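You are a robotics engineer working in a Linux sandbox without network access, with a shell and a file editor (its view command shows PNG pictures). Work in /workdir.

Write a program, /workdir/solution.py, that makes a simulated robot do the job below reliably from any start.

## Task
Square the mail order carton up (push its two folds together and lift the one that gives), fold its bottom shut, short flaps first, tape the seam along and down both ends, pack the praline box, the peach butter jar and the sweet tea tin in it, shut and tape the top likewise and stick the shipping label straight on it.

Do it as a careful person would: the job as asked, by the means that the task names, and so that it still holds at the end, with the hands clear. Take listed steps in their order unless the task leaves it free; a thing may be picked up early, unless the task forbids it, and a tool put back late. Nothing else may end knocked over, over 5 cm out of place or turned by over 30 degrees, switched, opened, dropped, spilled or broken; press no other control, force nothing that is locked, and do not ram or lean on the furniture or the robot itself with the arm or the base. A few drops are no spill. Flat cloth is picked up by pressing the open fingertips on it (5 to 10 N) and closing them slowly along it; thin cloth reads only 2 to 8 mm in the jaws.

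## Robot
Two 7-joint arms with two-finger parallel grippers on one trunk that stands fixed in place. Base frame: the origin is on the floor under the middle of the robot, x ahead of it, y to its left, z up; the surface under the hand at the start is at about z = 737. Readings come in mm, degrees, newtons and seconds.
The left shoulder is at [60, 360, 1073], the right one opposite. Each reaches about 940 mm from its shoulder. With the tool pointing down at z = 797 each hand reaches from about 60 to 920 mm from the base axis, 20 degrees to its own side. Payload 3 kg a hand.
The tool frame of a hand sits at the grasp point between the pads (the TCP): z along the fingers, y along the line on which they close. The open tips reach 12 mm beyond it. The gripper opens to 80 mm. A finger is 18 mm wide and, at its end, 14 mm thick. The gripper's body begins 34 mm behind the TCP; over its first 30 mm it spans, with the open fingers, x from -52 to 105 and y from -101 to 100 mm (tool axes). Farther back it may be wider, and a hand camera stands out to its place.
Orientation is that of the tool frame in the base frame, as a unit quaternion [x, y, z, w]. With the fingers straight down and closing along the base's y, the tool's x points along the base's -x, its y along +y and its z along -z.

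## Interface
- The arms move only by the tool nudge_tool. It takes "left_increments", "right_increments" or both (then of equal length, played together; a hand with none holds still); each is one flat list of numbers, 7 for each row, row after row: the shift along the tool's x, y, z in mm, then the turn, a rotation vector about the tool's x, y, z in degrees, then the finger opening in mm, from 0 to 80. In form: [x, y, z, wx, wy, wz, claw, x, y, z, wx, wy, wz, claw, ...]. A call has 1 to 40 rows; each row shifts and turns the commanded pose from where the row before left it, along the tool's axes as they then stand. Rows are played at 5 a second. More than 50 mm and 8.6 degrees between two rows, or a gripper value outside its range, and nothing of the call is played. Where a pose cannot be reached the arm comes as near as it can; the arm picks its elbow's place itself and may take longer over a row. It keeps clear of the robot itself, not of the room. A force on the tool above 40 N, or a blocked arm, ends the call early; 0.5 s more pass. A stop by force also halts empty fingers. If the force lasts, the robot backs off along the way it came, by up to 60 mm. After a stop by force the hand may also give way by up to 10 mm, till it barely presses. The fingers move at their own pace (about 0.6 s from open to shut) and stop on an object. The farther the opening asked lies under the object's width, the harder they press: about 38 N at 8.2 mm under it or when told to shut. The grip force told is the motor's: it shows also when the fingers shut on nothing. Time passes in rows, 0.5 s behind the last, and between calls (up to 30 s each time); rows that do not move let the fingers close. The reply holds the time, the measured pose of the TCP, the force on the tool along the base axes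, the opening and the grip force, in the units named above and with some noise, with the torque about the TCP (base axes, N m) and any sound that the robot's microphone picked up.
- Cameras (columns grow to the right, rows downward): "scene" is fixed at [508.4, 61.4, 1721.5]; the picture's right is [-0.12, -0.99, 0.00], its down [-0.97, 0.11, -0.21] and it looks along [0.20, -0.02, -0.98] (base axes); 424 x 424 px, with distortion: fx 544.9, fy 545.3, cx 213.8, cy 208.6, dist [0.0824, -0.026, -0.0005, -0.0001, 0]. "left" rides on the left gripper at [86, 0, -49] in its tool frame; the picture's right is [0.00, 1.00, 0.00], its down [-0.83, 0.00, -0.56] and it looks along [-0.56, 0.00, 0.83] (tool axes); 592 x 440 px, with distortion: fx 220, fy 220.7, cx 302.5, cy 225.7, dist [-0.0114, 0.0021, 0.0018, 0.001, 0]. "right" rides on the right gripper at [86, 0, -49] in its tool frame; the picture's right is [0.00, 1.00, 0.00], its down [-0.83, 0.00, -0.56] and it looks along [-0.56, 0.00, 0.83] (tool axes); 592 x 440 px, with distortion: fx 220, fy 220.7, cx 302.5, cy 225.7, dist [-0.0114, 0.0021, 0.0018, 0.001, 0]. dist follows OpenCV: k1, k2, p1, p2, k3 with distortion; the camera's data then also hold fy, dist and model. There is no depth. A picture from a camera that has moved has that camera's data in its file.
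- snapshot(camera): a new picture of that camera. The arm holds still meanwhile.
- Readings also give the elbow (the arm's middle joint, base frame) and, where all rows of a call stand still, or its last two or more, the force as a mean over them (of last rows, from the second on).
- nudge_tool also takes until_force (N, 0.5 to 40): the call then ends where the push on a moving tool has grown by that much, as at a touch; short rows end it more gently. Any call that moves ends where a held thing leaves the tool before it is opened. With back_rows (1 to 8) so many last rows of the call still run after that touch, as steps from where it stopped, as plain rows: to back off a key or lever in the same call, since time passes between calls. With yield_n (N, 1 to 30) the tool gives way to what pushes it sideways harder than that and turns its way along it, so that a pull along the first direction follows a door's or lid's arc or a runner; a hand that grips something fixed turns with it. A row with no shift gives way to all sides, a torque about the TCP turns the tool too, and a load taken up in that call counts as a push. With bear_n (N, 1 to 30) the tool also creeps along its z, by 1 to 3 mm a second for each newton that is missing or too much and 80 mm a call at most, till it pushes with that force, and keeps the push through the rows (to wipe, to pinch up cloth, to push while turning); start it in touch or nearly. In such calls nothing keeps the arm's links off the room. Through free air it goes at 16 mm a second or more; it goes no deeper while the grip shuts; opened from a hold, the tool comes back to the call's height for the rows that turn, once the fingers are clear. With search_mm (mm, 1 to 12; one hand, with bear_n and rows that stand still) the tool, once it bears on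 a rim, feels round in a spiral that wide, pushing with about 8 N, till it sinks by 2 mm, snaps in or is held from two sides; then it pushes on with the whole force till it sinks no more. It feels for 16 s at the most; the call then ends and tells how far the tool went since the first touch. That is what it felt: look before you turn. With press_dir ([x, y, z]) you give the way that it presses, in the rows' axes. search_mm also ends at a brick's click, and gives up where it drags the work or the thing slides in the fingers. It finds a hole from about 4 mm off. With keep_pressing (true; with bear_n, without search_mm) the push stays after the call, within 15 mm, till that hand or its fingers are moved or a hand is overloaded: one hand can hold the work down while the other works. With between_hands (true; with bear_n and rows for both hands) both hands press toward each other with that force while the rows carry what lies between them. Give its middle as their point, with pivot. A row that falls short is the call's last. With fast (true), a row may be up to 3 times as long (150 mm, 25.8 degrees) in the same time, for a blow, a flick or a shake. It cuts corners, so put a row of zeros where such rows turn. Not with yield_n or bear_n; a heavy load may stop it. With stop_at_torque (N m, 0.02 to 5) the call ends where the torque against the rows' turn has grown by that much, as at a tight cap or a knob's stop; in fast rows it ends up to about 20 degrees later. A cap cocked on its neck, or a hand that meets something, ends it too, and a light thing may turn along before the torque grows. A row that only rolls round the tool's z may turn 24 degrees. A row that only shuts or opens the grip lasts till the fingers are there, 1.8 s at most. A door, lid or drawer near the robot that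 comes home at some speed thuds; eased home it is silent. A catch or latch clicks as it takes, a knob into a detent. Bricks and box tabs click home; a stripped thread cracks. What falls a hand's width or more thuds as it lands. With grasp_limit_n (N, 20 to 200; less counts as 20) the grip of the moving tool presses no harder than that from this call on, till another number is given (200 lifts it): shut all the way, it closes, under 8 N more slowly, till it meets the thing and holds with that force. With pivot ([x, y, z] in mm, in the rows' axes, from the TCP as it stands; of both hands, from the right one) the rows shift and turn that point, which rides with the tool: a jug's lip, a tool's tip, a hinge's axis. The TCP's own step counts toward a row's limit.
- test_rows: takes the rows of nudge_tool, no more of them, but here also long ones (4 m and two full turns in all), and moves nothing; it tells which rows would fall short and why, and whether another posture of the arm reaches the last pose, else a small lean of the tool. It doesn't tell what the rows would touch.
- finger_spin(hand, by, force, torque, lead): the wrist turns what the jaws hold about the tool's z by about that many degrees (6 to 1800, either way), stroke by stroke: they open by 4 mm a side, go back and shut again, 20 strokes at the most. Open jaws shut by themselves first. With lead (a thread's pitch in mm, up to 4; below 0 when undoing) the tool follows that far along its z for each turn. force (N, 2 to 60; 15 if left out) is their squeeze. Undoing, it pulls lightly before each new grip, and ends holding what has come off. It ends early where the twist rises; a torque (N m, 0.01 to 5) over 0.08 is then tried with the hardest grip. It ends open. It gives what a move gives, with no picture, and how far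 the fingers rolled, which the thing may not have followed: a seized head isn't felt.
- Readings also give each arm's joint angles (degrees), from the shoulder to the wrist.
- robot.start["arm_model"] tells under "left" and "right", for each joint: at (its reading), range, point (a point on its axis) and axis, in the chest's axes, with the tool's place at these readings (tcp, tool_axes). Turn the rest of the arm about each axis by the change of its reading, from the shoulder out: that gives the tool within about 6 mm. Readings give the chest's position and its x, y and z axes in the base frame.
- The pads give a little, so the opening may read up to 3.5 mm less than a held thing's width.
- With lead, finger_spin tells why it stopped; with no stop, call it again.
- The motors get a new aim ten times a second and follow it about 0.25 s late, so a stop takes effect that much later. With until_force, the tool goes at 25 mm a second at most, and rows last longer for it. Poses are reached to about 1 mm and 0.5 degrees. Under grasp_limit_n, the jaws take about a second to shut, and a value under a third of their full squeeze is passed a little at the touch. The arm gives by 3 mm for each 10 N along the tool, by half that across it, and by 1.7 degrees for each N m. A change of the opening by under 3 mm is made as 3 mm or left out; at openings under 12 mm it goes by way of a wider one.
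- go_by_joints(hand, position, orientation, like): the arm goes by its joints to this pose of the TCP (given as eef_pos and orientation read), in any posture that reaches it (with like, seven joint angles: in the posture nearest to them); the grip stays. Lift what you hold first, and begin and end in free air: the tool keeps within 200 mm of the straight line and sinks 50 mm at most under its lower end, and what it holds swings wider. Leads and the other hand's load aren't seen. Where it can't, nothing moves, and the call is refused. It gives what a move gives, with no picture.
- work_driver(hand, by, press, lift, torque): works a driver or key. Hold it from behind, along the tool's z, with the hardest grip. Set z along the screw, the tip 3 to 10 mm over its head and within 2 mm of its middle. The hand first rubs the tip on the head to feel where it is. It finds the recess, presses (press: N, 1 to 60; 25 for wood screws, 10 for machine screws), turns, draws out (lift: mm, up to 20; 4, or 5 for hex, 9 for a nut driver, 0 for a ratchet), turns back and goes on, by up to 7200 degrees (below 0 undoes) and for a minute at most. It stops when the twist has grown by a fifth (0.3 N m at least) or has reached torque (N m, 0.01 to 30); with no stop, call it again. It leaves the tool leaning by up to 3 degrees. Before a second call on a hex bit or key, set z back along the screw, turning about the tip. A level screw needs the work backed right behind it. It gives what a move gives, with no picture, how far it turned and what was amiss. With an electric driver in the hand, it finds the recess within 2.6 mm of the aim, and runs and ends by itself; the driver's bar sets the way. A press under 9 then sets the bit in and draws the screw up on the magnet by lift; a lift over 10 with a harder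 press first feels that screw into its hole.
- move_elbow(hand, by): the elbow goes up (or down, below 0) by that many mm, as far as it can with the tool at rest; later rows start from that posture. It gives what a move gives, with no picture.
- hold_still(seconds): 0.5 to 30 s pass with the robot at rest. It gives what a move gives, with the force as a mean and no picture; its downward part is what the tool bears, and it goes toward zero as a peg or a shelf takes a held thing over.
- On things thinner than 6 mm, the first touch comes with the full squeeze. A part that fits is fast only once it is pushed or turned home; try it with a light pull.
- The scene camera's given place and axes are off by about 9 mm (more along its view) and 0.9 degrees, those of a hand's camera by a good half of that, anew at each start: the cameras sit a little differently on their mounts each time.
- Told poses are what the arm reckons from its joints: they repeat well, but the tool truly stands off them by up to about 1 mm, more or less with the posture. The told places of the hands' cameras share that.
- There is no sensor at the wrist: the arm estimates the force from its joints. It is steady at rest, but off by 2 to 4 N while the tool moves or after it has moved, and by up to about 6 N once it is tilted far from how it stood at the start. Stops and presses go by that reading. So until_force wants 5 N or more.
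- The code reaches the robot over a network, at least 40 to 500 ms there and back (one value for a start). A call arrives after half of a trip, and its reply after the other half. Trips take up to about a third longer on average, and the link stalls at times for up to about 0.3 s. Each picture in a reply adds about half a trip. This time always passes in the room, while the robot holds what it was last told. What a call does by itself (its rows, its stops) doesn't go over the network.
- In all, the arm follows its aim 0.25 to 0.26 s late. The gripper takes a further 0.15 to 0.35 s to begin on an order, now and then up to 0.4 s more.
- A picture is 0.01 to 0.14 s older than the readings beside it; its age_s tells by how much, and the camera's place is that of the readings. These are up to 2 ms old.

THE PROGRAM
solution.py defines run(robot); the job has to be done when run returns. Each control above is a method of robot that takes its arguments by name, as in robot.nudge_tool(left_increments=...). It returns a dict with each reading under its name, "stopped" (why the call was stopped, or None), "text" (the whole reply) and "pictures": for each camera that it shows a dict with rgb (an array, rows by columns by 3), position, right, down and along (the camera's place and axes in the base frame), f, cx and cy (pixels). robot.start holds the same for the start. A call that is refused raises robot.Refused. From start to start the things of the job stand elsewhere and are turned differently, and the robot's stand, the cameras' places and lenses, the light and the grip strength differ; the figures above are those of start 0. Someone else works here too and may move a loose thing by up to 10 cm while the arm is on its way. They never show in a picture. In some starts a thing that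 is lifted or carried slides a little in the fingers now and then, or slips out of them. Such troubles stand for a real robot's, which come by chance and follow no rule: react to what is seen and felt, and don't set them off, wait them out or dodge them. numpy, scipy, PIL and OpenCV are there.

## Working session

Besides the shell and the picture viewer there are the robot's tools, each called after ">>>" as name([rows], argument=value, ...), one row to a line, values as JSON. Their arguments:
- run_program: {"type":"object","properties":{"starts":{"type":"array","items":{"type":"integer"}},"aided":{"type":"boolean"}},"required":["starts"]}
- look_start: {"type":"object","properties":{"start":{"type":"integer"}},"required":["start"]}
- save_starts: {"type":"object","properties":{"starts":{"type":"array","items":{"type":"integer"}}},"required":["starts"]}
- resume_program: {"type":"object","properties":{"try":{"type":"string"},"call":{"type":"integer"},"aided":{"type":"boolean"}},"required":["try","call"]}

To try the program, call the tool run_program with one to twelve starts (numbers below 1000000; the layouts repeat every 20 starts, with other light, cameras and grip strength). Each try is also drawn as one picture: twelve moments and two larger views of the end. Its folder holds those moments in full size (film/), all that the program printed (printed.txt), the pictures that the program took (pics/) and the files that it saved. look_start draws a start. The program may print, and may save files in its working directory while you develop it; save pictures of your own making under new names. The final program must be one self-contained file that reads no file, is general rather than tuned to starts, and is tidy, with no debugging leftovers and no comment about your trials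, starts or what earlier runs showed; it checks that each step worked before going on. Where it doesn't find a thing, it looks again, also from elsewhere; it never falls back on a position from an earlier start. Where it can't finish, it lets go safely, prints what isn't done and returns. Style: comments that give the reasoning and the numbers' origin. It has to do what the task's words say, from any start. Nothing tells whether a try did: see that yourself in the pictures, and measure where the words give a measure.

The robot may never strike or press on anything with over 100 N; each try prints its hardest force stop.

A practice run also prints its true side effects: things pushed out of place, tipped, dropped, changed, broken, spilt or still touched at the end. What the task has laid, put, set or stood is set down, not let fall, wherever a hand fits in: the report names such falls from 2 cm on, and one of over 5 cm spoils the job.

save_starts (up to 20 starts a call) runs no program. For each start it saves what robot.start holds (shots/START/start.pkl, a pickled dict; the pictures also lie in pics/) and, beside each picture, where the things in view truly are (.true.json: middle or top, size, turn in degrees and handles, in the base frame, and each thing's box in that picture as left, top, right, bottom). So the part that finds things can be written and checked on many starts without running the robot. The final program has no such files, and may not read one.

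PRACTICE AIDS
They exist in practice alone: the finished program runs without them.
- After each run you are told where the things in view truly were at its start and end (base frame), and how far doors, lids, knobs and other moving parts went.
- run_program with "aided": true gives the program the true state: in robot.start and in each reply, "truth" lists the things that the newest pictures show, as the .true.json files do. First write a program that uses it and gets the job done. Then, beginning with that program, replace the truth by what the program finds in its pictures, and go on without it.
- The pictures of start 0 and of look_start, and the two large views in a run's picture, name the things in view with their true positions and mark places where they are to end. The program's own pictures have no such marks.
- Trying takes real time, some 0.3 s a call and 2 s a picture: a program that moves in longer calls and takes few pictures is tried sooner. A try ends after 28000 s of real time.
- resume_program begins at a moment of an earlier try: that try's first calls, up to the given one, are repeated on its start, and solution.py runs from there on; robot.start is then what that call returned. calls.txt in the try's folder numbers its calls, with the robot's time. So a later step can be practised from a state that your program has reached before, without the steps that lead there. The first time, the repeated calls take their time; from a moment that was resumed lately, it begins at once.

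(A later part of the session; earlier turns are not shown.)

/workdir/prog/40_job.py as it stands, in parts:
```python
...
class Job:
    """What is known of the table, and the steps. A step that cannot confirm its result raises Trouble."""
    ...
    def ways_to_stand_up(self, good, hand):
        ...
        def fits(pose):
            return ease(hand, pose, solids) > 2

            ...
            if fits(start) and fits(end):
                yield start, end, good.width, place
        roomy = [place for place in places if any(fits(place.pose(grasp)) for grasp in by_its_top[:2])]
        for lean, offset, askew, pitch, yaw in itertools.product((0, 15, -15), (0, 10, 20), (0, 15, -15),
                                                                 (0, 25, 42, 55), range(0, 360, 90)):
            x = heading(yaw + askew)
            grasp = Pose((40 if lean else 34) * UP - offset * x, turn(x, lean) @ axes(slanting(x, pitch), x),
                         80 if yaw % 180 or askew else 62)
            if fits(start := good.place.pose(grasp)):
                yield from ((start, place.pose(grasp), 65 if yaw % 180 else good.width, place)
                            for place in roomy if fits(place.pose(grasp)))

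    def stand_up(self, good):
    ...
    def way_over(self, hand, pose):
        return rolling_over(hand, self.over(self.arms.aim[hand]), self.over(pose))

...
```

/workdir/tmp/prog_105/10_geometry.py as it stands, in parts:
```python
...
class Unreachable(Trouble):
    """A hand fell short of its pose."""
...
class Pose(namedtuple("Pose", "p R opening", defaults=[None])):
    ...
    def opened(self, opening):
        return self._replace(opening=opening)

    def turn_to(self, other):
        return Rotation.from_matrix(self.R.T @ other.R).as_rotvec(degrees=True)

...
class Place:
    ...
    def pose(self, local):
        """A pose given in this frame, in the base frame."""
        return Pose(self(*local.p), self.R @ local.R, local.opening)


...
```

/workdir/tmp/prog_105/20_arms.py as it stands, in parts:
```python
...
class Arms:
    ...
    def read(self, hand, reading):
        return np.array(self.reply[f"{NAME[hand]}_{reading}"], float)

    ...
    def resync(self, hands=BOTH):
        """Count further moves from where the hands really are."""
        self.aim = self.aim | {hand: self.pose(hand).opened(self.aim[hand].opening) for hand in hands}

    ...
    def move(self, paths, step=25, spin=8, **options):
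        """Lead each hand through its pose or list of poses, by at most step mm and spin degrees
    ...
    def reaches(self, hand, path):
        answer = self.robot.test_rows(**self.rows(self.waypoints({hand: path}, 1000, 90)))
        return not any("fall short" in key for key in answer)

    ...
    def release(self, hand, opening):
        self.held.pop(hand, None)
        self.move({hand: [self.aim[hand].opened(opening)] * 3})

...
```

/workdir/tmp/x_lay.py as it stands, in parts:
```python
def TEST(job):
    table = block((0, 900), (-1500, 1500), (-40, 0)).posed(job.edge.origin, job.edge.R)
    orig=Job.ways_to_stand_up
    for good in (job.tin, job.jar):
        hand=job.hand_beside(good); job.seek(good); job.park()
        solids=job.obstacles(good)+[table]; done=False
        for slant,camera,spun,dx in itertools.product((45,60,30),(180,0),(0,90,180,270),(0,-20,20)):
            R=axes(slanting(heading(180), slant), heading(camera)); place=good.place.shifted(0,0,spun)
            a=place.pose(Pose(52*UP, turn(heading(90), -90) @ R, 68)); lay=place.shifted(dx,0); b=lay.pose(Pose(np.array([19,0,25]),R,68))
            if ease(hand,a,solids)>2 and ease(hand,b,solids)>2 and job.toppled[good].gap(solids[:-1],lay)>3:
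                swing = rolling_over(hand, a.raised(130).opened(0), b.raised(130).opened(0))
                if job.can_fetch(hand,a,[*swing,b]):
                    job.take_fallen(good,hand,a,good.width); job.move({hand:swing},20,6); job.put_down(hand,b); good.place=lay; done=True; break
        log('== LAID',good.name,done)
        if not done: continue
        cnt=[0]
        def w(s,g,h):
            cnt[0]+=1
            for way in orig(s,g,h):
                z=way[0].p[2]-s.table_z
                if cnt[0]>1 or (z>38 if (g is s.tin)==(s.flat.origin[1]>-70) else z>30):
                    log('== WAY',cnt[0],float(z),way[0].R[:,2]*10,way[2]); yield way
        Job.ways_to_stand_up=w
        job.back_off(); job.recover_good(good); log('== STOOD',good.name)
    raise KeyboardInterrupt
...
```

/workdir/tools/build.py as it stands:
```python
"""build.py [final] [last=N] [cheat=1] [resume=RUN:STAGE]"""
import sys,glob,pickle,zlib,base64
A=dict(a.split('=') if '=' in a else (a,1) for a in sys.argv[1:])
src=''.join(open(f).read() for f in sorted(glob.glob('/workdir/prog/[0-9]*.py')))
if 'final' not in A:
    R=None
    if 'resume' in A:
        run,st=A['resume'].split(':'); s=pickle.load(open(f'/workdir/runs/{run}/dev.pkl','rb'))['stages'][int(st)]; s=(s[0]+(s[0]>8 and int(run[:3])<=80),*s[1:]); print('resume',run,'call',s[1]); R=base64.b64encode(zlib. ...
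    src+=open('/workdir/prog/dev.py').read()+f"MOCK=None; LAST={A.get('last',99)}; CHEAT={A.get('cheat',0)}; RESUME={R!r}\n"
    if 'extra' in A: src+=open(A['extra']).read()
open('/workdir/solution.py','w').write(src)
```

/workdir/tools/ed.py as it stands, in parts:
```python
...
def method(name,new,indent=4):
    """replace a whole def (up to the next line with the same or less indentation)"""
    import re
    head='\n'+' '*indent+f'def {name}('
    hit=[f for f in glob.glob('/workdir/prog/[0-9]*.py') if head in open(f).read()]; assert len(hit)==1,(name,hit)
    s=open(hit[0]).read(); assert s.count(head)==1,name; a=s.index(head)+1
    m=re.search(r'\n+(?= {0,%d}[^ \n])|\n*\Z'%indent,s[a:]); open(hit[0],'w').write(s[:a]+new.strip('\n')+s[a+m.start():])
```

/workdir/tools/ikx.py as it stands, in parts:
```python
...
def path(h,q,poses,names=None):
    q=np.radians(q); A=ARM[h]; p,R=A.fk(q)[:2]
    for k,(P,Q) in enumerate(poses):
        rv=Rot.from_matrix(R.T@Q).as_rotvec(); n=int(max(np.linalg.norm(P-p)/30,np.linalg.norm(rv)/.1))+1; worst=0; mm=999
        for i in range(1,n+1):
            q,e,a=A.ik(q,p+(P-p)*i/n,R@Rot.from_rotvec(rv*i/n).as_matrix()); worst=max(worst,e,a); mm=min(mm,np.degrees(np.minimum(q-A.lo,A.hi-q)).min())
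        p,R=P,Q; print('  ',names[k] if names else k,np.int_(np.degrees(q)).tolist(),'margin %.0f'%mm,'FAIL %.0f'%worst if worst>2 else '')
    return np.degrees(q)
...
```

```bash
cd /workdir && export OMP_NUM_THREADS=1 && python - <<'E'
import sys; sys.path.insert(0,'tools'); from ed import *
sub('''            if fits(start := good.place.pose(grasp)):
                yield from ((start, place.pose(grasp), 65 if yaw % 180 else good.width, place)
                            for place in roomy if fits(place.pose(grasp)))
''','''            width = (65 if yaw % 180 else good.width) + abs(lean) / 5       # leaning pads meet it with their rims
            if fits(start := good.place.pose(grasp)):
                yield from ((start, place.pose(grasp), width, place) for place in roomy if fits(place.pose(grasp)))
''',1)
s=open('tmp/x_lay.py').read().replace("    orig=Job.ways_to_stand_up\n","").replace("def TEST","orig=Job.ways_to_stand_up\ndef TEST")
open('tmp/x_lay.py','w').write(s)
E
python tools/build.py extra=tmp/x_lay.py
```

```text
(no output)
```

>>> run_program(starts=[207,211], aided=true)

```text
start 207: the program ran to its end; ended at 647 s after 431 calls; force stops 0; side effects: none; picture: runs/109_start207/film.png
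truly, at the start (base frame, mm): mail order carton middle [677.0, 137.0, 738.0], turned -83.0 degrees; praline box middle [666.0, 416.0, 756.0], turned 90.0 degrees; mail order carton inside top [633.0, 132.0, 809.0], turned -83.0 degrees; peach butter jar middle [632.0, -191.0, 769.0], turned -73.0 degrees; sweet tea tin middle [574.0, 354.0, 769.0], turned 162.0 degrees; shipping label middle [762.0, 354.0, 811.0], turned -83.0 degrees; mail order carton right bottom flap middle [616.0, -42.0, 740.0], turned to -0.0 degrees (shut 90.0, open 0.0); mail order carton back bottom flap middle [609.0, -12.0, 746.0], turned to 0.0 degrees (shut 90.0, open 0.0); mail order carton right wall middle [698.0, -32.0, 740.0], turned to 2.0 degrees (shut 90.0, open 0.0); mail order carton left bottom flap middle [592.0, 157.0, 744.0], turned to 0.0 degrees (shut 90.0, open 0.0); mail order carton back wall middle [694.0, -2.0, 746.0], turned to 178.0 degrees (shut 90.0, open 0.0); mail order carton front bottom flap middle [592.0, 127.0, 738.0], turned to 0.0 degrees (shut 90.0, open 0.0); red tape gun middle [777.0, -240.0, 765.0], turned 17.0 degrees; mail order carton left wall middle [674.0, 167.0, 744.0], turned to 2.0 degrees (shut 90.0, open 0.0); mail order carton right top flap middle [780.0, -22.0, 740.0], turned to -0.0 degrees (shut 90.0, open 0.0); mail order carton back top flap middle [780.0, 9.0, 746.0], turned to 0.0 degrees (shut 90.0, open 0.0)
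truly, at the end (base frame, mm): mail order carton middle [677.0, 137.0, 738.0], turned -83.0 degrees; praline box middle [666.0, 416.0, 756.0], turned 90.0 degrees; mail order carton inside top [633.0, 132.0, 809.0], turned -83.0 degrees; peach butter jar middle [688.0, -356.0, 769.0], turned -73.0 degrees; sweet tea tin middle [586.0, 338.0, 761.0], turned 163.0 degrees; shipping label middle [762.0, 354.0, 811.0], turned -83.0 degrees; mail order carton left bottom flap middle [592.0, 157.0, 744.0], turned to 0.0 degrees (shut 90.0, open 0.0); mail order carton left wall middle [674.0, 167.0, 744.0], turned to 2.0 degrees (shut 90.0, open 0.0); mail order carton front bottom flap middle [592.0, 127.0, 738.0], turned to 0.0 degrees (shut 90.0, open 0.0); mail order carton right bottom flap middle [616.0, -42.0, 740.0], turned to -0.0 degrees (shut 90.0, open 0.0); mail order carton back bottom flap middle [609.0, -12.0, 746.0], turned to 0.0 degrees (shut 90.0, open 0.0); label feeder middle [793.0, 358.0, 773.0], turned -83.0 degrees; mail order carton left top flap middle [756.0, 177.0, 744.0], turned to 0.0 degrees (shut 90.0, open 0.0); mail order carton right wall middle [698.0, -32.0, 740.0], turned to 2.0 degrees (shut 90.0, open 0.0); red tape gun middle [777.0, -240.0, 765.0], turned 17.0 degrees; mail order carton back wall middle [694.0, -2.0, 746.0], turned to 178.0 degrees (shut 90.0, open 0.0)
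truly, parts that move: mail order carton right bottom flap turns from 90 (shut) to 0 (open) degrees: -0 at the start, -0 to -0 on the way, -0 at the end; mail order carton back bottom flap turns from 90 (shut) to 0 (open) degrees: 0 at the start, 0 to 0 on the way, 0 at the end; mail order carton right wall turns from 90 (shut) to 0 (open) degrees: 2 at the start, 2 to 2 on the way, 2 at the end; mail order carton left bottom flap turns from 90 (shut) to 0 (open) degrees: 0 at the start, 0 to 0 on the way, 0 at the end; mail order carton back wall turns from 90 (shut) to 0 (open) degrees: 178 at the start, 178 to 178 on the way, 178 at the end; mail order carton front bottom flap turns from 90 (shut) to 0 (open) degrees: 0 at the start, 0 to 0 on the way, 0 at the end; mail order carton left wall turns from 90 (shut) to 0 (open) degrees: 2 at the start, 2 to 2 on the way, 2 at the end; mail order carton right top flap turns from 90 (shut) to 0 (open) degrees: -0 at the start, -0 to -0 on the way, -0 at the end
Trying to test: the left hand cannot get there.
Trying to test: the left hand cannot get there.
Trying to test: the left hand cannot get there.
Trying to test: the left hand cannot get there.
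Trying to test: the left hand cannot get there.

start 211: the program ran to its end; ended at 1200 s after 705 calls; force stops 0; side effects: mo tea was dropped, not set down; sweet tea tin was let fall 7 cm into its place; picture: runs/109_start211/film.png
truly, at the start (base frame, mm): mail order carton middle [681.0, 27.0, 745.0], turned -93.0 degrees; praline box middle [756.0, 266.0, 764.0], turned 66.0 degrees; mail order carton inside top [636.0, 30.0, 817.0], turned -93.0 degrees; peach butter jar middle [665.0, -250.0, 777.0], turned -52.0 degrees; sweet tea tin middle [643.0, 231.0, 777.0], turned 11.0 degrees; shipping label middle [870.0, 201.0, 819.0], turned -121.0 degrees; mail order carton back bottom flap middle [586.0, -107.0, 754.0], turned to 0.0 degrees (shut 90.0, open 0.0); mail order carton back wall middle [673.0, -112.0, 754.0], turned to 178.0 degrees (shut 90.0, open 0.0); mail order carton front bottom flap middle [595.0, 32.0, 745.0], turned to 0.0 degrees (shut 90.0, open 0.0); mail order carton back top flap middle [759.0, -117.0, 754.0], turned to 0.0 degrees (shut 90.0, open 0.0); mail order carton left bottom flap middle [600.0, 62.0, 752.0], turned to 0.0 degrees (shut 90.0, open 0.0); mail order carton left wall middle [683.0, 57.0, 752.0], turned to 2.0 degrees (shut 90.0, open 0.0); mail order carton front top flap middle [767.0, 22.0, 745.0], turned to 0.0 degrees (shut 90.0, open 0.0); mail order carton left top flap middle [765.0, 52.0, 752.0], turned to 0.0 degrees (shut 90.0, open 0.0); red tape gun middle [760.0, -377.0, 773.0], turned 7.0 degrees; label feeder middle [897.0, 185.0, 781.0], turned -121.0 degrees
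truly, at the end (base frame, mm): mail order carton middle [681.0, 27.0, 745.0], turned -93.0 degrees; praline box middle [761.0, 290.0, 764.0], turned 66.0 degrees; mail order carton inside top [636.0, 30.0, 817.0], turned -93.0 degrees; peach butter jar middle [565.0, -459.0, 777.0], turned -52.0 degrees; sweet tea tin middle [704.0, 233.0, 769.0], turned -54.0 degrees; shipping label middle [870.0, 201.0, 819.0], turned -121.0 degrees; mail order carton right bottom flap middle [589.0, -138.0, 748.0], turned to -0.0 degrees (shut 90.0, open 0.0); mail order carton back bottom flap middle [586.0, -107.0, 754.0], turned to 0.0 degrees (shut 90.0, open 0.0); mail order carton right wall middle [671.0, -143.0, 748.0], turned to 2.0 degrees (shut 90.0, open 0.0); mail order carton left bottom flap middle [600.0, 62.0, 752.0], turned to 0.0 degrees (shut 90.0, open 0.0); mail order carton back wall middle [673.0, -112.0, 754.0], turned to 178.0 degrees (shut 90.0, open 0.0); mail order carton left wall middle [683.0, 57.0, 752.0], turned to 2.0 degrees (shut 90.0, open 0.0); mail order carton front bottom flap middle [595.0, 32.0, 745.0], turned to 0.0 degrees (shut 90.0, open 0.0); mail order carton right top flap middle [753.0, -147.0, 748.0], turned to -0.0 degrees (shut 90.0, open 0.0); red tape gun middle [760.0, -377.0, 773.0], turned 7.0 degrees; mail order carton back top flap middle [759.0, -117.0, 754.0], turned to 0.0 degrees (shut 90.0, open 0.0)
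truly, parts that move: mail order carton back bottom flap turns from 90 (shut) to 0 (open) degrees: 0 at the start, 0 to 0 on the way, 0 at the end; mail order carton back wall turns from 90 (shut) to 0 (open) degrees: 178 at the start, 178 to 178 on the way, 178 at the end; mail order carton front bottom flap turns from 90 (shut) to 0 (open) degrees: 0 at the start, 0 to 0 on the way, 0 at the end; mail order carton back top flap turns from 90 (shut) to 0 (open) degrees: 0 at the start, 0 to 0 on the way, 0 at the end; mail order carton left bottom flap turns from 90 (shut) to 0 (open) degrees: 0 at the start, 0 to 0 on the way, 0 at the end; mail order carton left wall turns from 90 (shut) to 0 (open) degrees: 2 at the start, 2 to 2 on the way, 2 at the end; mail order carton front top flap turns from 90 (shut) to 0 (open) degrees: 0 at the start, 0 to 0 on the way, 0 at the end; mail order carton left top flap turns from 90 (shut) to 0 (open) degrees: 0 at the start, 0 to 0 on the way, 0 at the end
Trying to test: 85.5 is not a number from 0 to 80.
Trying to test: 85.5 is not a number from 0 to 80.
Trying to test: 85.5 is not a number from 0 to 80.
Trying to test: 84.8 is not a number from 0 to 80.
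Trying to test: it has slipped out of the left hand.
```

```bash
cd /workdir && for s in 207 211; do echo "--- $s"; sed -n '/STAGE 2/,$p' runs/109_start$s/log.txt | grep -E "==|!!|close_on:1425" | cut -c1-110 | uniq | head -26; done
```

```text
--- 207
== STAGE 2 TEST call 40
#60 close_on:1425 nu t105 l[-1,-1,0]F[0,-1,2]w51 r[0,0,-1]F[0,2,-1]w80 w2 b[0 -0 0 0] t[0 ? 0 ?] in[633,132,80
== TROUBLE Unreachable('the left hand cannot get there') ['TEST:2548', 'put_down:1435', 'move:343']
#171 close_on:1425 nu t280 l[-1,0,0]F[0,0,2]w51 r[0,0,0]F[1,0,-2]w80 w2 b[0 -0 0 0] t[0 ? 0 ?] in[633,132,809]
== LAID sweet tea tin True
== WAY 1 40.0 [-0.8, -2.5, -9.7] 50.0
#207 close_on:1425 nu t349 l[-1,1,1]F[0,0,0]w55 r[0,0,0]F[-1,1,-1]w80 w2 b[0 -0 0 0] t[0 ? 0 ?] in[633,132,809
== WAY 2 25.0 [6.7, -2.1, -7.1] 47
== TROUBLE Unreachable('the left hand cannot get there') ['TEST:2559', 'recover_good:1267', 'stand_up:1314', '
== WAY 3 25.0 [6.7, -2.1, -7.1] 47
== TROUBLE Unreachable('the left hand cannot get there') ['recover:1251', 'recover_good:1267', 'stand_up:1314'
== WAY 4 25.0 [6.7, -2.1, -7.1] 47
== TROUBLE Unreachable('the left hand cannot get there') ['recover:1251', 'recover_good:1267', 'stand_up:1314'
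== WAY 5 25.0 [6.7, -2.1, -7.1] 47
== TROUBLE Unreachable('the left hand cannot get there') ['recover:1251', 'recover_good:1267', 'stand_up:1314'
== GAVE UP test
--- 211
== STAGE 2 TEST call 80
#98 close_on:1425 nu t167 l[0,0,0]F[2,3,0]w51 r[0,0,0]F[0,-2,0]w80 w2 b[0 -0 0 0] t[0 ? 0 ?] in[636,30,817] y-
== LAID sweet tea tin True
== WAY 1 40.0 [-0.5, 2.5, -9.7] 68.0
#133 close_on:1425 nu t233 l[1,-2,1]F[1,2,-2]w72 r[0,0,0]F[-1,-1,0]w80 w2 b[0 -0 0 0] t[0 ? 0 ?] in[636,30,817
== TROUBLE Refused('85.5 is not a number from 0 to 80') ['TEST:2559', 'recover_good:1267', 'stand_up:1316', 'p
== WAY 2 25.0 [-1.3, 7.0, -7.1] 47
#200 close_on:1425 nu t335 l[1,0,2]F[0,1,-2]w51 r[-2,0,1]F[-1,0,1]w80 w2 b[0 -0 0 0] t[0 ? 0 ?] in[636,30,817]
#263 close_on:1425 nu t457 l[0,0,0]F[1,3,1]w51 r[0,0,0]F[-2,0,0]w80 w2 b[0 -0 0 0] t[0 ? 0 ?] in[636,30,817] y
== LAID sweet tea tin True
== WAY 1 40.0 [-0.4, 2.6, -9.7] 68.0
#298 close_on:1425 nu t522 l[0,-1,2]F[1,1,0]w72 r[0,0,0]F[0,-1,-2]w80 w2 b[0 -0 0 0] t[0 ? 0 ?] in[636,30,817]
== TROUBLE Refused('85.5 is not a number from 0 to 80') ['TEST:2559', 'recover_good:1267', 'stand_up:1316', 'p
== WAY 2 25.0 [-1.2, 7.0, -7.1] 47
#365 close_on:1425 nu t624 l[2,0,2]F[0,0,-1]w51 r[-2,0,0]F[-1,0,-1]w80 w2 b[0 -0 0 0] t[0 ? 0 ?] in[636,30,817
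#427 close_on:1425 nu t741 l[0,0,0]F[0,2,1]w51 r[0,0,1]F[1,-2,0]w80 w2 b[0 -0 0 0] t[0 ? 0 ?] in[636,30,817] y
== LAID sweet tea tin True
== WAY 1 40.0 [-0.4, 2.6, -9.7] 68.0
#462 close_on:1425 nu t808 l[0,-1,2]F[1,2,0]w72 r[0,0,0]F[-1,-1,-1]w80 w2 b[0 -0 0 0] t[0 ? 0 ?] in[636,30,817
== TROUBLE Refused('85.5 is not a number from 0 to 80') ['TEST:2559', 'recover_good:1267', 'stand_up:1316', 'p
== WAY 2 25.0 [-1.0, 7.0, -7.1] 47
#529 close_on:1425 nu t908 l[0,1,2]F[0,0,-1]w51 r[1,0,0]F[0,-2,-2]w80 w2 b[0 -0 0 0] t[0 ? 0 ?] in[636,30,817]
#590 close_on:1425 nu t1020 l[0,-1,0]F[1,2,0]w51 r[0,1,0]F[1,0,-1]w80 w2 b[0 -0 0 0] t[0 ? 0 ?] in[636,30,817]
== LAID sweet tea tin True
== WAY 1 40.0 [-0.5, 2.5, -9.7] 68.0
#625 close_on:1425 nu t1085 l[0,-1,2]F[-1,2,3]w71 r[0,0,0]F[-1,-1,-1]w80 w2 b[0 -0 0 0] t[0 ? 0 ?] in[636,30,8
```

```bash
cd /workdir && grep -A9 "WAY 2" runs/109_start207/log.txt | cut -c1-260 | head -12; grep -B6 "TROUBLE" runs/109_start207/log.txt | head -7 | cut -c1-260; sed -n '/^class Arms/,$p' prog/20_arms.py
```

```text
== WAY 2 25.0 [6.7, -2.1, -7.1] 47
#232 travel:1396 nu t388 l[0,-1,1]F[0,-3,1]w68 r[0,0,0]F[0,1,-1]w80 w2 b[0 -0 0 0] t[0 ? 0 ?] in[633,132,809] y-83 
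#233 close_on:1424 nu t392 l[1,0,128]F[0,-1,3]w68 r[0,0,0]F[-1,0,-1]w80 w2 b[0 -0 0 0] t[0 ? 0 ?] in[633,132,809] y-83 {'left hand out of reach, appr': 'row 15 (row 15: joint 6, 7 at its end (1 is at the shoulder); short by 6.0 mm and 1.0 degrees)'}
== TROUBLE Unreachable('the left hand cannot get there') ['TEST:2559', 'recover_good:1267', 'stand_up:1314', 'take_fallen:1275', 'close_on:1424', 'move:343']
#234 back_off:1232 nu t393 l[0,0,0]F[0,-1,3]w68 r[0,0,0]F[-1,0,-1]w80 w2 b[0 -0 0 0] t[0 ? 0 ?] in[633,132,809] y-83 
#235 back_off:1232 nu t395 l[0,0,0]F[0,-1,3]w80 r[0,0,0]F[-1,0,-1]w80 w2 b[0 -0 0 0] t[0 ? 0 ?] in[633,132,809] y-83 
#236 back_off:1235 nu t396 l[0,0,0]F[-1,-1,2]w80 r[0,0,0]F[0,0,0]w80 w2 b[0 -0 0 0] t[0 ? 0 ?] in[633,132,809] y-83 
#237 back_off:1236 nu t397 l[0,0,1]F[1,-1,1]w80 r[0,0,0]F[0,0,-1]w80 w2 b[0 -0 0 0] t[0 ? 0 ?] in[633,132,809] y-83 
#239 travel:1396 nu t402 l[-1,0,0]F[-1,0,0]w80 r[0,0,0]F[1,0,-1]w80 w2 b[0 -0 0 0] t[0 ? ? ?] in[633,132,809] y-83 
#241 travel:1396 nu t404 l[-1,0,0]F[-1,0,0]w80 r[0,0,0]F[1,0,-1]w80 w2 b[0 -0 0 0] t[0 ? ? ?] in[633,132,809] y-83 
#55 can_fetch:1399 left hand would fall short: row 8 (row 8: joint 6, 7 at its end (1 is at the shoulder); short by 120.0 mm and 0.0 degrees; another posture of the arm reaches the last pose)
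#58 travel:1396 nu t95 l[1,0,0]F[-2,-2,2]w68 r[0,0,-1]F[0,2,0]w80 w2 b[0 -0 0 0] t[0 ? 0 ?] in[633,132,809] y-83 
#59 close_on:1424 nu t103 l[-1,-1,0]F[1,-1,2]w68 r[0,0,0]F[0,2,-1]w80 w2 b[0 -0 0 0] t[0 ? 0 ?] in[633,132,809] y-83 
#60 close_on:1425 nu t105 l[-1,-1,0]F[0,-1,2]w51 r[0,0,-1]F[0,2,-1]w80 w2 b[0 -0 0 0] t[0 ? 0 ?] in[633,132,809] y-83 
#61  nu t110 l[1,1,2]F[0,-1,0]w51 r[0,0,-1]F[0,1,-1]w80 w2 b[0 -0 0 0] t[0 ? 0 ?] in[633,132,809] y-83 
#62 put_down:1435 nu t111 l[1,1,102]F[0,-1,0]w51 r[0,0,-1]F[0,1,-1]w80 w2 b[0 -0 0 0] t[0 ? 0 ?] in[633,132,809] y-83 {'left hand out of reach, appr': 'row 1 (row 1: joint 6, 7 at its end (1 is at the shoulder); short by 16.0 mm and 1.0 degrees)'}
== TROUBLE Unreachable('the left hand cannot get there') ['TEST:2548', 'put_down:1435', 'move:343']
class Arms:
    """Moves the hands through absolute poses, and keeps the newest readings."""

    def __init__(self, robot):
        self.robot, self.reply = robot, robot.start
        self.aim = {hand: self.pose(hand).opened(80) for hand in BOTH}     # the commanded poses
        self.mounts = {hand: np.zeros(6) for hand in BOTH}
        self.held = {}                  # the width of what each hand holds
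        self.heard = ""                 # the sounds since the last move began

    def read(self, hand, reading):
        return np.array(self.reply[f"{NAME[hand]}_{reading}"], float)

    def pose(self, hand):
        return Pose(self.read(hand, "eef_pos"), Rotation.from_quat(self.read(hand, "orientation")).as_matrix(),
                    float(self.read(hand, "grip_width")))

    def lag(self, hand):
        """How far a hand is pushed off its aim: about 1 mm for 1.8 N, and far steadier than the
        force reading."""
        return self.pose(hand).p - self.aim[hand].p

    def call(self, control, **arguments):
        """Make a call. Fingers that have closed to a third of what they held have lost it."""
        self.reply = getattr(self.robot, control)(**arguments)
        self.heard += str(self.reply.get("heard") or "")
        for hand, width in list(self.held.items()):
            lost = f"({NAME[hand]} hand): the held thing left" in str(self.reply["stopped"])
            if lost or self.pose(hand).opening < width / 3 - 0.5:
                del self.held[hand]
                self.resync()
                raise Trouble(f"it has slipped out of the {NAME[hand]} hand")

    def resync(self, hands=BOTH):
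        """Count further moves from where the hands really are."""
        self.aim = self.aim | {hand: self.pose(hand).opened(self.aim[hand].opening) for hand in hands}

    def waypoints(self, paths, step, spin):
        """Cut the hands' paths into rows of at most step mm and spin degrees, played in step."""
        paths = {hand: [path] if isinstance(path, Pose) else path for hand, path in paths.items()}
        ways = {hand: [self.aim[hand]] for hand in paths}
        for i in range(max(map(len, paths.values()))):
            legs = {hand: (ways[hand][-1], path[min(i, len(path) - 1)]) for hand, path in paths.items()}
            longest = max(max(np.linalg.norm(b.p - a.p) / step, np.linalg.norm(a.turn_to(b)) / spin)
                          for a, b in legs.values())
            n = int(longest - 1e-6) + 1
            for hand, (a, b) in legs.items():
                ways[hand] += [a.toward(b, (k + 1) / n) for k in range(n)]
        return {hand: way[1:] for hand, way in ways.items()}

    def rows(self, ways):
        """The arguments of nudge_tool that lead the hands through these poses."""
        return {f"{NAME[hand]}_increments": [float(v) for a, b in itertools.pairwise([self.aim[hand]] + way)
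                                             for v in (*((b.p - a.p) @ a.R), *a.turn_to(b), b.opening)]
                for hand, way in ways.items()}

    def move(self, paths, step=25, spin=8, **options):
        """Lead each hand through its pose or list of poses, by at most step mm and spin degrees
        a row (0.2 s). With until_force, tell whether something was touched."""
        ways, self.heard = self.waypoints(paths, step, spin), ""
        while left_over := max(map(len, ways.values())):
            played = min(left_over, 40)         # the most that one call takes
            rows = self.rows({hand: way[:played] for hand, way in ways.items()})
            aim = self.aim = self.aim | {hand: way[played - 1] for hand, way in ways.items()}
            self.call("nudge_tool", **rows, **options)
            if stopped := self.reply["stopped"]:
                self.resync()                   # a stop drops the commands of both hands
                if "left the tool" not in stopped:
                    if "until_force" in options:
                        return True
                    raise Trouble(stopped)
                # Shut fingers that come off a flap count as having lost it; the move goes on.
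                played = max(0, int(re.search(r"\d+", stopped)[0]) - 2)
                ways = {hand: [aim[hand]] * left_over for hand in BOTH} | ways
            for hand in ways:
                if any(key.startswith(f"{NAME[hand]} hand out of reach") for key in self.reply):
                    self.resync([hand])
                    raise Unreachable(f"the {NAME[hand]} hand cannot get there")
            ways = {hand: way[played:] for hand, way in ways.items()}
        return False

    def reaches(self, hand, path):
        answer = self.robot.test_rows(**self.rows(self.waypoints({hand: path}, 1000, 90)))
        return not any("fall short" in key for key in answer)

    def grip(self, hand, force, least, most):
        """Shut the fingers; tells whether they stop on something of the expected width."""
        self.move({hand: [self.aim[hand].opened(0)] * 3}, grasp_limit_n=force)
        if least < self.pose(hand).opening < most:
            self.held[hand] = self.pose(hand).opening
        return hand in self.held

    def release(self, hand, opening):
        self.held.pop(hand, None)
        self.move({hand: [self.aim[hand].opened(opening)] * 3})

    def press(self, hand, touching, depth):
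        """Bear down on what lies about at this pose, so that the arm gives by depth."""
        self.move({hand: touching.raised(-depth / 2)}, 3)
        self.move({hand: self.aim[hand].raised(self.lag(hand)[2] - depth)}, 3)

    def wait(self, seconds):
        self.call("hold_still", seconds=seconds)

    def settle(self, hands):
        """Let free hands come to rest, so that pictures are sharp and aims are true."""
        self.wait(0.5)
        self.resync(hands)

    def go_by_joints(self, hand, pose, posture):
        """Tells whether the arm found a way; if not, it has not moved."""
        goal = {"position": pose.p.tolist(), "orientation": Rotation.from_matrix(pose.R).as_quat().tolist()}
        if posture:
            goal["like"] = np.r_[np.multiply(posture, 3 * [hand, 1]), self.read(hand, "joint angles")[6]].tolist()
        try:
            self.call("go_by_joints", hand=NAME[hand], **goal)
        except self.robot.Refused:
            return False
        self.resync([hand])
        return True

    def set_posture(self, hand, posture):
        """The elbow wanders off over many moves until joints meet their limits. Bring it back
        to this posture, if that can be done; the hand has to be in free air."""
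        joints = hand * self.read(hand, "joint angles")
        if abs(joints[2] - posture[2]) > 25 or abs(joints[4] - posture[4]) > 110:
            self.go_by_joints(hand, self.aim[hand], posture)

    def picture(self, hand):
        picture = self.robot.snapshot(camera=NAME[hand])["pictures"][NAME[hand]]
        return View(picture, hand, self.pose(hand), self.mounts[hand])

    def look(self, paths):
        """Bring free hands to their viewpoints and take a picture with each."""
        if any(paths.values()):
            self.move(paths, 36, 8.4)
            for hand in paths:
                self.set_posture(hand, ELBOW_UP)
        self.settle(paths)
        return [self.picture(hand) for hand in paths]
```

```bash
cd /workdir && grep -n "reaches(\|can_fetch(\|\.release(" prog/[0-9]*.py | cut -c1-170; grep -n "def turn_to" -B1 -A5 prog/10_geometry.py
```

```text
prog/20_arms.py:167:    def reaches(self, hand, path):
prog/40_job.py:172:            self.arms.release(hand, min(80, self.arms.pose(hand).opening + 14))
prog/40_job.py:253:            if self.can_fetch(hand, start, [*swing, end]):
prog/40_job.py:328:            if self.arms.reaches(hand, way):
prog/40_job.py:338:    def can_fetch(self, hand, pose, onward):
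prog/40_job.py:339:        return self.arms.reaches(hand, [*self.way_over(hand, pose), pose, *onward])
prog/40_job.py:368:        self.arms.release(hand, pose.opening)
prog/40_job.py:379:        self.arms.release(hand, self.arms.held[hand] + 14)      # as wide as there is room in the carton
prog/40_job.py:493:            if self.can_fetch(hand, start, [start.moved(shift)]):
prog/40_job.py:498:                self.arms.release(hand, 80)
prog/40_job.py:517:                if self.can_fetch(hand, good.place.pose(grasp), [goal.pose(grasp)]):
prog/40_job.py:641:        self.arms.release(LEFT, 30)
prog/40_job.py:653:        self.arms.release(LEFT, 20)
prog/40_job.py:743:        self.arms.release(other, 12)
prog/40_job.py:978:            if self.can_fetch(RIGHT, start, [start.raised(GUN_LIFT)]):
prog/40_job.py:1139:                if self.can_fetch(hand, good.place.pose(grasp), carrying(hand, grasp)):
prog/40_job.py:1257:        self.arms.release(LEFT, 14)
106-
107:    def turn_to(self, other):
108-        return Rotation.from_matrix(self.R.T @ other.R).as_rotvec(degrees=True)
109-
110-    def toward(self, other, fraction):
111-        turned = Rotation.from_rotvec(fraction * self.turn_to(other), degrees=True).as_matrix()
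112-        opening = self.opening if other.opening is None else other.opening
```

```bash
cd /workdir && export OMP_NUM_THREADS=1 && python - <<'E'
import sys; sys.path.insert(0,'tools'); from ed import *
sub('''        self.heard = ""                 # the sounds since the last move began
''','''        self.heard = ""                 # the sounds since the last move began
        self.missed = []                # the goals that a hand has fallen short of
''')
sub('''                    self.resync([hand])
                    raise Unreachable(''','''                    self.missed.append(ways[hand][-1])
                    self.resync([hand])
                    raise Unreachable(''')
sub("self.move({hand: [self.aim[hand].opened(opening)] * 3})","self.move({hand: [self.aim[hand].opened(min(opening, 80))] * 3})")
sub("self.arms.release(hand, min(80, self.arms.pose(hand).opening + 14))","self.arms.release(hand, self.arms.pose(hand).opening + 14)")
method('can_fetch','''
    def can_fetch(self, hand, pose, onward):
        """Near the joints' limits the forecast can be too hopeful, so a pose missed twice is given up."""
        for goal in (pose, *onward):
            if sum(np.linalg.norm(goal.p - missed.p) < 35 and np.linalg.norm(goal.turn_to(missed)) < 8
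                   for missed in self.arms.missed) > 1:
                return False
        return self.arms.reaches(hand, [*self.way_over(hand, pose), pose, *onward])
''')
E
python tools/build.py && python tools/mock2.py 2>&1 | cut -c1-150 | tail -22;  python tools/build.py extra=tmp/x_lay.py
```

```text
L0 spot [663, -20] t820  | HIT close_on:1431 right tape gun -4; HIT turn_over:2177 left shipping label -1
L1 spot [655, -48] t817  | HIT close_on:1431 right tape gun -4
L2 spot [666, -6] t824  | HIT close_on:1431 right tape gun -4
L3 spot [678, -4] t800  | HIT close_on:1431 right tape gun -4
L4 spot [627, -19] t822  | HIT close_on:1431 right tape gun -4
L5 spot [633, 11] t815  | HIT close_on:1431 right tape gun -4
L6 spot [623, -63] t822  | HIT close_on:1431 right tape gun -4
L7 spot [635, 37] t779  | HIT close_on:1431 right tape gun -4
L8 spot [632, -35] t800  | HIT close_on:1431 right tape gun -4
L9 spot [613, -46] t819  | HIT close_on:1431 right tape gun -4; HIT turn_over:2177 left shipping label -0
L10 spot [634, -64] t828  | HIT close_on:1431 right tape gun -4
L11 spot [658, -15] t821  | HIT close_on:1431 right tape gun -4
L12 spot [661, -41] t820  | HIT close_on:1431 right tape gun -4
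L13 spot [668, 25] t805  | HIT close_on:1431 right tape gun -4
L14 spot [648, -51] t820  | HIT close_on:1431 right tape gun -4
L15 spot [707, -24] t801  | HIT close_on:1431 right tape gun -4; HIT turn_over:2177 left shipping label -0
L16 spot [695, -78] t821  | HIT close_on:1431 right tape gun -4
L17 spot [626, -58] t804  | HIT close_on:1431 right tape gun -4
L18 spot [631, -34] t829  | HIT close_on:1431 right tape gun -4
L19 spot [658, -30] t791  | HIT close_on:1431 right tape gun -4
```

>>> run_program(starts=[207,211], aided=true)

```text
start 207: the program ran to its end; ended at 819 s after 527 calls; force stops 0; side effects: none; picture: runs/110_start207/film.png
truly, at the start (base frame, mm): mail order carton middle [677.0, 137.0, 738.0], turned -83.0 degrees; praline box middle [666.0, 416.0, 756.0], turned 90.0 degrees; mail order carton inside top [633.0, 132.0, 809.0], turned -83.0 degrees; peach butter jar middle [632.0, -191.0, 769.0], turned -73.0 degrees; sweet tea tin middle [574.0, 354.0, 769.0], turned 162.0 degrees; shipping label middle [762.0, 354.0, 811.0], turned -83.0 degrees; mail order carton right bottom flap middle [616.0, -42.0, 740.0], turned to -0.0 degrees (shut 90.0, open 0.0); mail order carton back bottom flap middle [609.0, -12.0, 746.0], turned to 0.0 degrees (shut 90.0, open 0.0); mail order carton right wall middle [698.0, -32.0, 740.0], turned to 2.0 degrees (shut 90.0, open 0.0); mail order carton left bottom flap middle [592.0, 157.0, 744.0], turned to 0.0 degrees (shut 90.0, open 0.0); mail order carton back wall middle [694.0, -2.0, 746.0], turned to 178.0 degrees (shut 90.0, open 0.0); mail order carton front bottom flap middle [592.0, 127.0, 738.0], turned to 0.0 degrees (shut 90.0, open 0.0); red tape gun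 middle [777.0, -240.0, 765.0], turned 17.0 degrees; mail order carton left wall middle [674.0, 167.0, 744.0], turned to 2.0 degrees (shut 90.0, open 0.0); mail order carton right top flap middle [780.0, -22.0, 740.0], turned to -0.0 degrees (shut 90.0, open 0.0); mail order carton back top flap middle [780.0, 9.0, 746.0], turned to 0.0 degrees (shut 90.0, open 0.0)
truly, at the end (base frame, mm): mail order carton middle [677.0, 137.0, 738.0], turned -83.0 degrees; praline box middle [666.0, 416.0, 756.0], turned 90.0 degrees; mail order carton inside top [633.0, 132.0, 809.0], turned -83.0 degrees; peach butter jar middle [682.0, -357.0, 769.0], turned -166.0 degrees; sweet tea tin middle [583.0, 337.0, 769.0], turned 163.0 degrees; shipping label middle [762.0, 354.0, 811.0], turned -83.0 degrees; mail order carton left bottom flap middle [592.0, 157.0, 744.0], turned to 0.0 degrees (shut 90.0, open 0.0); mail order carton left wall middle [674.0, 167.0, 744.0], turned to 2.0 degrees (shut 90.0, open 0.0); mail order carton front bottom flap middle [592.0, 127.0, 738.0], turned to 0.0 degrees (shut 90.0, open 0.0); mail order carton right bottom flap middle [616.0, -42.0, 740.0], turned to -0.0 degrees (shut 90.0, open 0.0); mail order carton back bottom flap middle [609.0, -12.0, 746.0], turned to 0.0 degrees (shut 90.0, open 0.0); label feeder middle [793.0, 358.0, 773.0], turned -83.0 degrees; mail order carton left top flap middle [756.0, 177.0, 744.0], turned to 0.0 degrees (shut 90.0, open 0.0); mail order carton right wall middle [698.0, -32.0, 740.0], turned to 2.0 degrees (shut 90.0, open 0.0); red tape gun middle [777.0, -240.0, 765.0], turned 17.0 degrees; mail order carton back wall middle [694.0, -2.0, 746.0], turned to 178.0 degrees (shut 90.0, open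 0.0)
truly, parts that move: mail order carton right bottom flap turns from 90 (shut) to 0 (open) degrees: -0 at the start, -0 to -0 on the way, -0 at the end; mail order carton back bottom flap turns from 90 (shut) to 0 (open) degrees: 0 at the start, 0 to 0 on the way, 0 at the end; mail order carton right wall turns from 90 (shut) to 0 (open) degrees: 2 at the start, 2 to 2 on the way, 2 at the end; mail order carton left bottom flap turns from 90 (shut) to 0 (open) degrees: 0 at the start, 0 to 0 on the way, 0 at the end; mail order carton back wall turns from 90 (shut) to 0 (open) degrees: 178 at the start, 178 to 178 on the way, 178 at the end; mail order carton front bottom flap turns from 90 (shut) to 0 (open) degrees: 0 at the start, 0 to 0 on the way, 0 at the end; mail order carton left wall turns from 90 (shut) to 0 (open) degrees: 2 at the start, 2 to 2 on the way, 2 at the end; mail order carton right top flap turns from 90 (shut) to 0 (open) degrees: -0 at the start, -0 to -0 on the way, -0 at the end
Trying to test: the left hand cannot get there.
Trying to test: the left hand cannot get there.

start 211: the program ran to its end; ended at 852 s after 501 calls; force stops 0; side effects: mo jar on the floor; picture: runs/110_start211/film.png
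truly, at the start (base frame, mm): mail order carton middle [681.0, 27.0, 745.0], turned -93.0 degrees; praline box middle [756.0, 266.0, 764.0], turned 66.0 degrees; mail order carton inside top [636.0, 30.0, 817.0], turned -93.0 degrees; peach butter jar middle [665.0, -250.0, 777.0], turned -52.0 degrees; sweet tea tin middle [643.0, 231.0, 777.0], turned 11.0 degrees; shipping label middle [870.0, 201.0, 819.0], turned -121.0 degrees; mail order carton back bottom flap middle [586.0, -107.0, 754.0], turned to 0.0 degrees (shut 90.0, open 0.0); mail order carton back wall middle [673.0, -112.0, 754.0], turned to 178.0 degrees (shut 90.0, open 0.0); mail order carton front bottom flap middle [595.0, 32.0, 745.0], turned to 0.0 degrees (shut 90.0, open 0.0); mail order carton back top flap middle [759.0, -117.0, 754.0], turned to 0.0 degrees (shut 90.0, open 0.0); mail order carton left bottom flap middle [600.0, 62.0, 752.0], turned to 0.0 degrees (shut 90.0, open 0.0); mail order carton left wall middle [683.0, 57.0, 752.0], turned to 2.0 degrees (shut 90.0, open 0.0); mail order carton front top flap middle [767.0, 22.0, 745.0], turned to 0.0 degrees (shut 90.0, open 0.0); mail order carton left top flap middle [765.0, 52.0, 752.0], turned to 0.0 degrees (shut 90.0, open 0.0); red tape gun middle [760.0, -377.0, 773.0], turned 7.0 degrees; label feeder middle [897.0, 185.0, 781.0], turned -121.0 degrees
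truly, at the end (base frame, mm): praline box middle [752.0, 295.0, 764.0], turned 72.0 degrees; mail order carton inside top [636.0, 30.0, 817.0], turned -93.0 degrees; sweet tea tin middle [652.0, 264.0, 777.0], turned -11.0 degrees; shipping label middle [870.0, 201.0, 819.0], turned -121.0 degrees; mail order carton right bottom flap middle [589.0, -138.0, 748.0], turned to -0.0 degrees (shut 90.0, open 0.0); mail order carton back bottom flap middle [586.0, -107.0, 754.0], turned to 0.0 degrees (shut 90.0, open 0.0); mail order carton right wall middle [671.0, -143.0, 748.0], turned to 2.0 degrees (shut 90.0, open 0.0); mail order carton left bottom flap middle [600.0, 62.0, 752.0], turned to 0.0 degrees (shut 90.0, open 0.0); mail order carton back wall middle [673.0, -112.0, 754.0], turned to 178.0 degrees (shut 90.0, open 0.0); mail order carton left wall middle [683.0, 57.0, 752.0], turned to 2.0 degrees (shut 90.0, open 0.0); mail order carton front bottom flap middle [595.0, 32.0, 745.0], turned to 0.0 degrees (shut 90.0, open 0.0); mail order carton right top flap middle [753.0, -147.0, 748.0], turned to -0.0 degrees (shut 90.0, open 0.0); mail order carton back top flap middle [759.0, -117.0, 754.0], turned to 0.0 degrees (shut 90.0, open 0.0); red tape gun middle [761.0, -376.0, 773.0], turned 7.0 degrees; mail order carton left top flap middle [765.0, 52.0, 752.0], turned to 0.0 degrees (shut 90.0, open 0.0); mail order carton front top flap middle [767.0, 22.0, 745.0], turned to 0.0 degrees (shut 90.0, open 0.0)
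truly, parts that move: mail order carton back bottom flap turns from 90 (shut) to 0 (open) degrees: 0 at the start, 0 to 0 on the way, 0 at the end; mail order carton back wall turns from 90 (shut) to 0 (open) degrees: 178 at the start, 178 to 178 on the way, 178 at the end; mail order carton front bottom flap turns from 90 (shut) to 0 (open) degrees: 0 at the start, 0 to 0 on the way, 0 at the end; mail order carton back top flap turns from 90 (shut) to 0 (open) degrees: 0 at the start, 0 to 0 on the way, 0 at the end; mail order carton left bottom flap turns from 90 (shut) to 0 (open) degrees: 0 at the start, 0 to 0 on the way, 0 at the end; mail order carton left wall turns from 90 (shut) to 0 (open) degrees: 2 at the start, 2 to 2 on the way, 2 at the end; mail order carton front top flap turns from 90 (shut) to 0 (open) degrees: 0 at the start, 0 to 0 on the way, 0 at the end; mail order carton left top flap turns from 90 (shut) to 0 (open) degrees: 0 at the start, 0 to 0 on the way, 0 at the end
Trying to test: the right hand cannot get there.
Trying to test: the right hand cannot get there.
Trying to test: it has slipped out of the right hand.
Trying to test: the fallen peach butter jar cannot be gripped.
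Trying to test: the fallen peach butter jar cannot be gripped.
```

```bash
cd /workdir && for s in 207 211; do echo "--- $s"; sed -n '/STAGE 2/,$p' runs/110_start$s/log.txt | grep -E "==|!!" | cut -c1-130 | uniq | head -22; done
```

```text
--- 207
== STAGE 2 TEST call 40
== LAID sweet tea tin True
== WAY 1 40.0 [-0.8, -2.5, -9.7] 50.0
== WAY 2 25.0 [6.7, -2.1, -7.1] 47
== TROUBLE Unreachable('the left hand cannot get there') ['TEST:2566', 'recover_good:1269', 'stand_up:1316', 'take_fallen:1277', '
== WAY 3 25.0 [6.8, -2.1, -7.1] 47
== TROUBLE Unreachable('the left hand cannot get there') ['recover:1253', 'recover_good:1269', 'stand_up:1316', 'take_fallen:1277'
== WAY 4 25.0 [6.8, -2.1, -7.1] 47
== WAY 4 25.0 [8.3, -2.6, -5.0] 47
== WAY 4 25.0 [4.8, -1.5, -8.7] 47
== LAID sweet tea tin True
== WAY 1 40.0 [-0.7, -2.5, -9.7] 50.0
== WAY 2 25.0 [6.8, -1.9, -7.1] 47
== WAY 2 25.0 [8.3, -2.4, -5.0] 47
== WAY 2 25.0 [4.8, -1.4, -8.7] 47
== STOOD sweet tea tin
!! 441  peach butter jar in hand [1.8, -0.1, 4.5] tilt 90
== LAID peach butter jar True
== WAY 1 34.0 [0.0, 0.0, -10.0] 47.0
== WAY 2 25.0 [-0.4, 7.1, -7.1] 47
== STOOD peach butter jar
== FAILED KeyboardInterrupt() ['attempt:2387', 'g:2521', 'TEST:2567']
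--- 211
== STAGE 2 TEST call 80
== LAID sweet tea tin True
== WAY 1 40.0 [-0.4, 2.6, -9.7] 68.0
!! 135 put_down:1442 sweet tea tin in hand [-0.4, -1.4, 5.4] tilt 98
== WAY 2 25.0 [-1.2, 7.0, -7.1] 47
== STOOD sweet tea tin
== LAID peach butter jar True
== WAY 1 34.0 [0.0, 0.0, -10.0] 47.0
== WAY 2 25.0 [7.1, 0.4, -7.1] 47
== TROUBLE Unreachable('the right hand cannot get there') ['TEST:2566', 'recover_good:1269', 'stand_up:1316', 'take_fallen:1277', 
== WAY 3 25.0 [7.1, 0.4, -7.1] 47
== TROUBLE Unreachable('the right hand cannot get there') ['recover:1253', 'recover_good:1269', 'stand_up:1316', 'take_fallen:1277
== WAY 4 25.0 [7.1, 0.4, -7.1] 47
== TROUBLE Trouble('it has slipped out of the right hand') ['recover:1253', 'recover_good:1269', 'stand_up:1317', 'move:331', 'cal
!! 360 back_off:1234 peach butter jar moved [139.0, -193.0, -740.0] tilt 90
!! 361 back_off:1237 peach butter jar moved [154.0, 9.0, 0.0] tilt 90
!! 362 back_off:1238 peach butter jar moved [8.0, 1.0, 0.0] tilt 90
== WAY 5 34.0 [2.2, 7.9, -5.7] 65.0
== TROUBLE Trouble('the fallen peach butter jar cannot be gripped') ['recover:1253', 'recover_good:1269', 'stand_up:1316', 'take_f
== WAY 6 34.0 [-2.0, -6.4, -7.4] 65.0
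== TROUBLE Trouble('the fallen peach butter jar cannot be gripped') ['recover:1253', 'recover_good:1269', 'stand_up:1316', 'take_f
== GAVE UP test
```

```bash
cd /workdir && python tools/build.py final && awk 'length>120' solution.py | head; python -m pyflakes solution.py 2>&1 | head -3; python - <<'E'
import re,collections
s=open('/workdir/solution.py').read(); c=collections.Counter(re.findall(r'\w+',s))
print([n for n in re.findall(r'def (\w+)|^([A-Z_]+) =',s,re.M) for n in n if n and c[n]<2])
E
cp solution.py tmp/final_111.py; rm -rf tmp/prog_111; cp -r prog tmp/prog_111; wc solution.py
```

```text
python3.13: No module named pyflakes
['__call__']
  2404  15992 129623 solution.py
```

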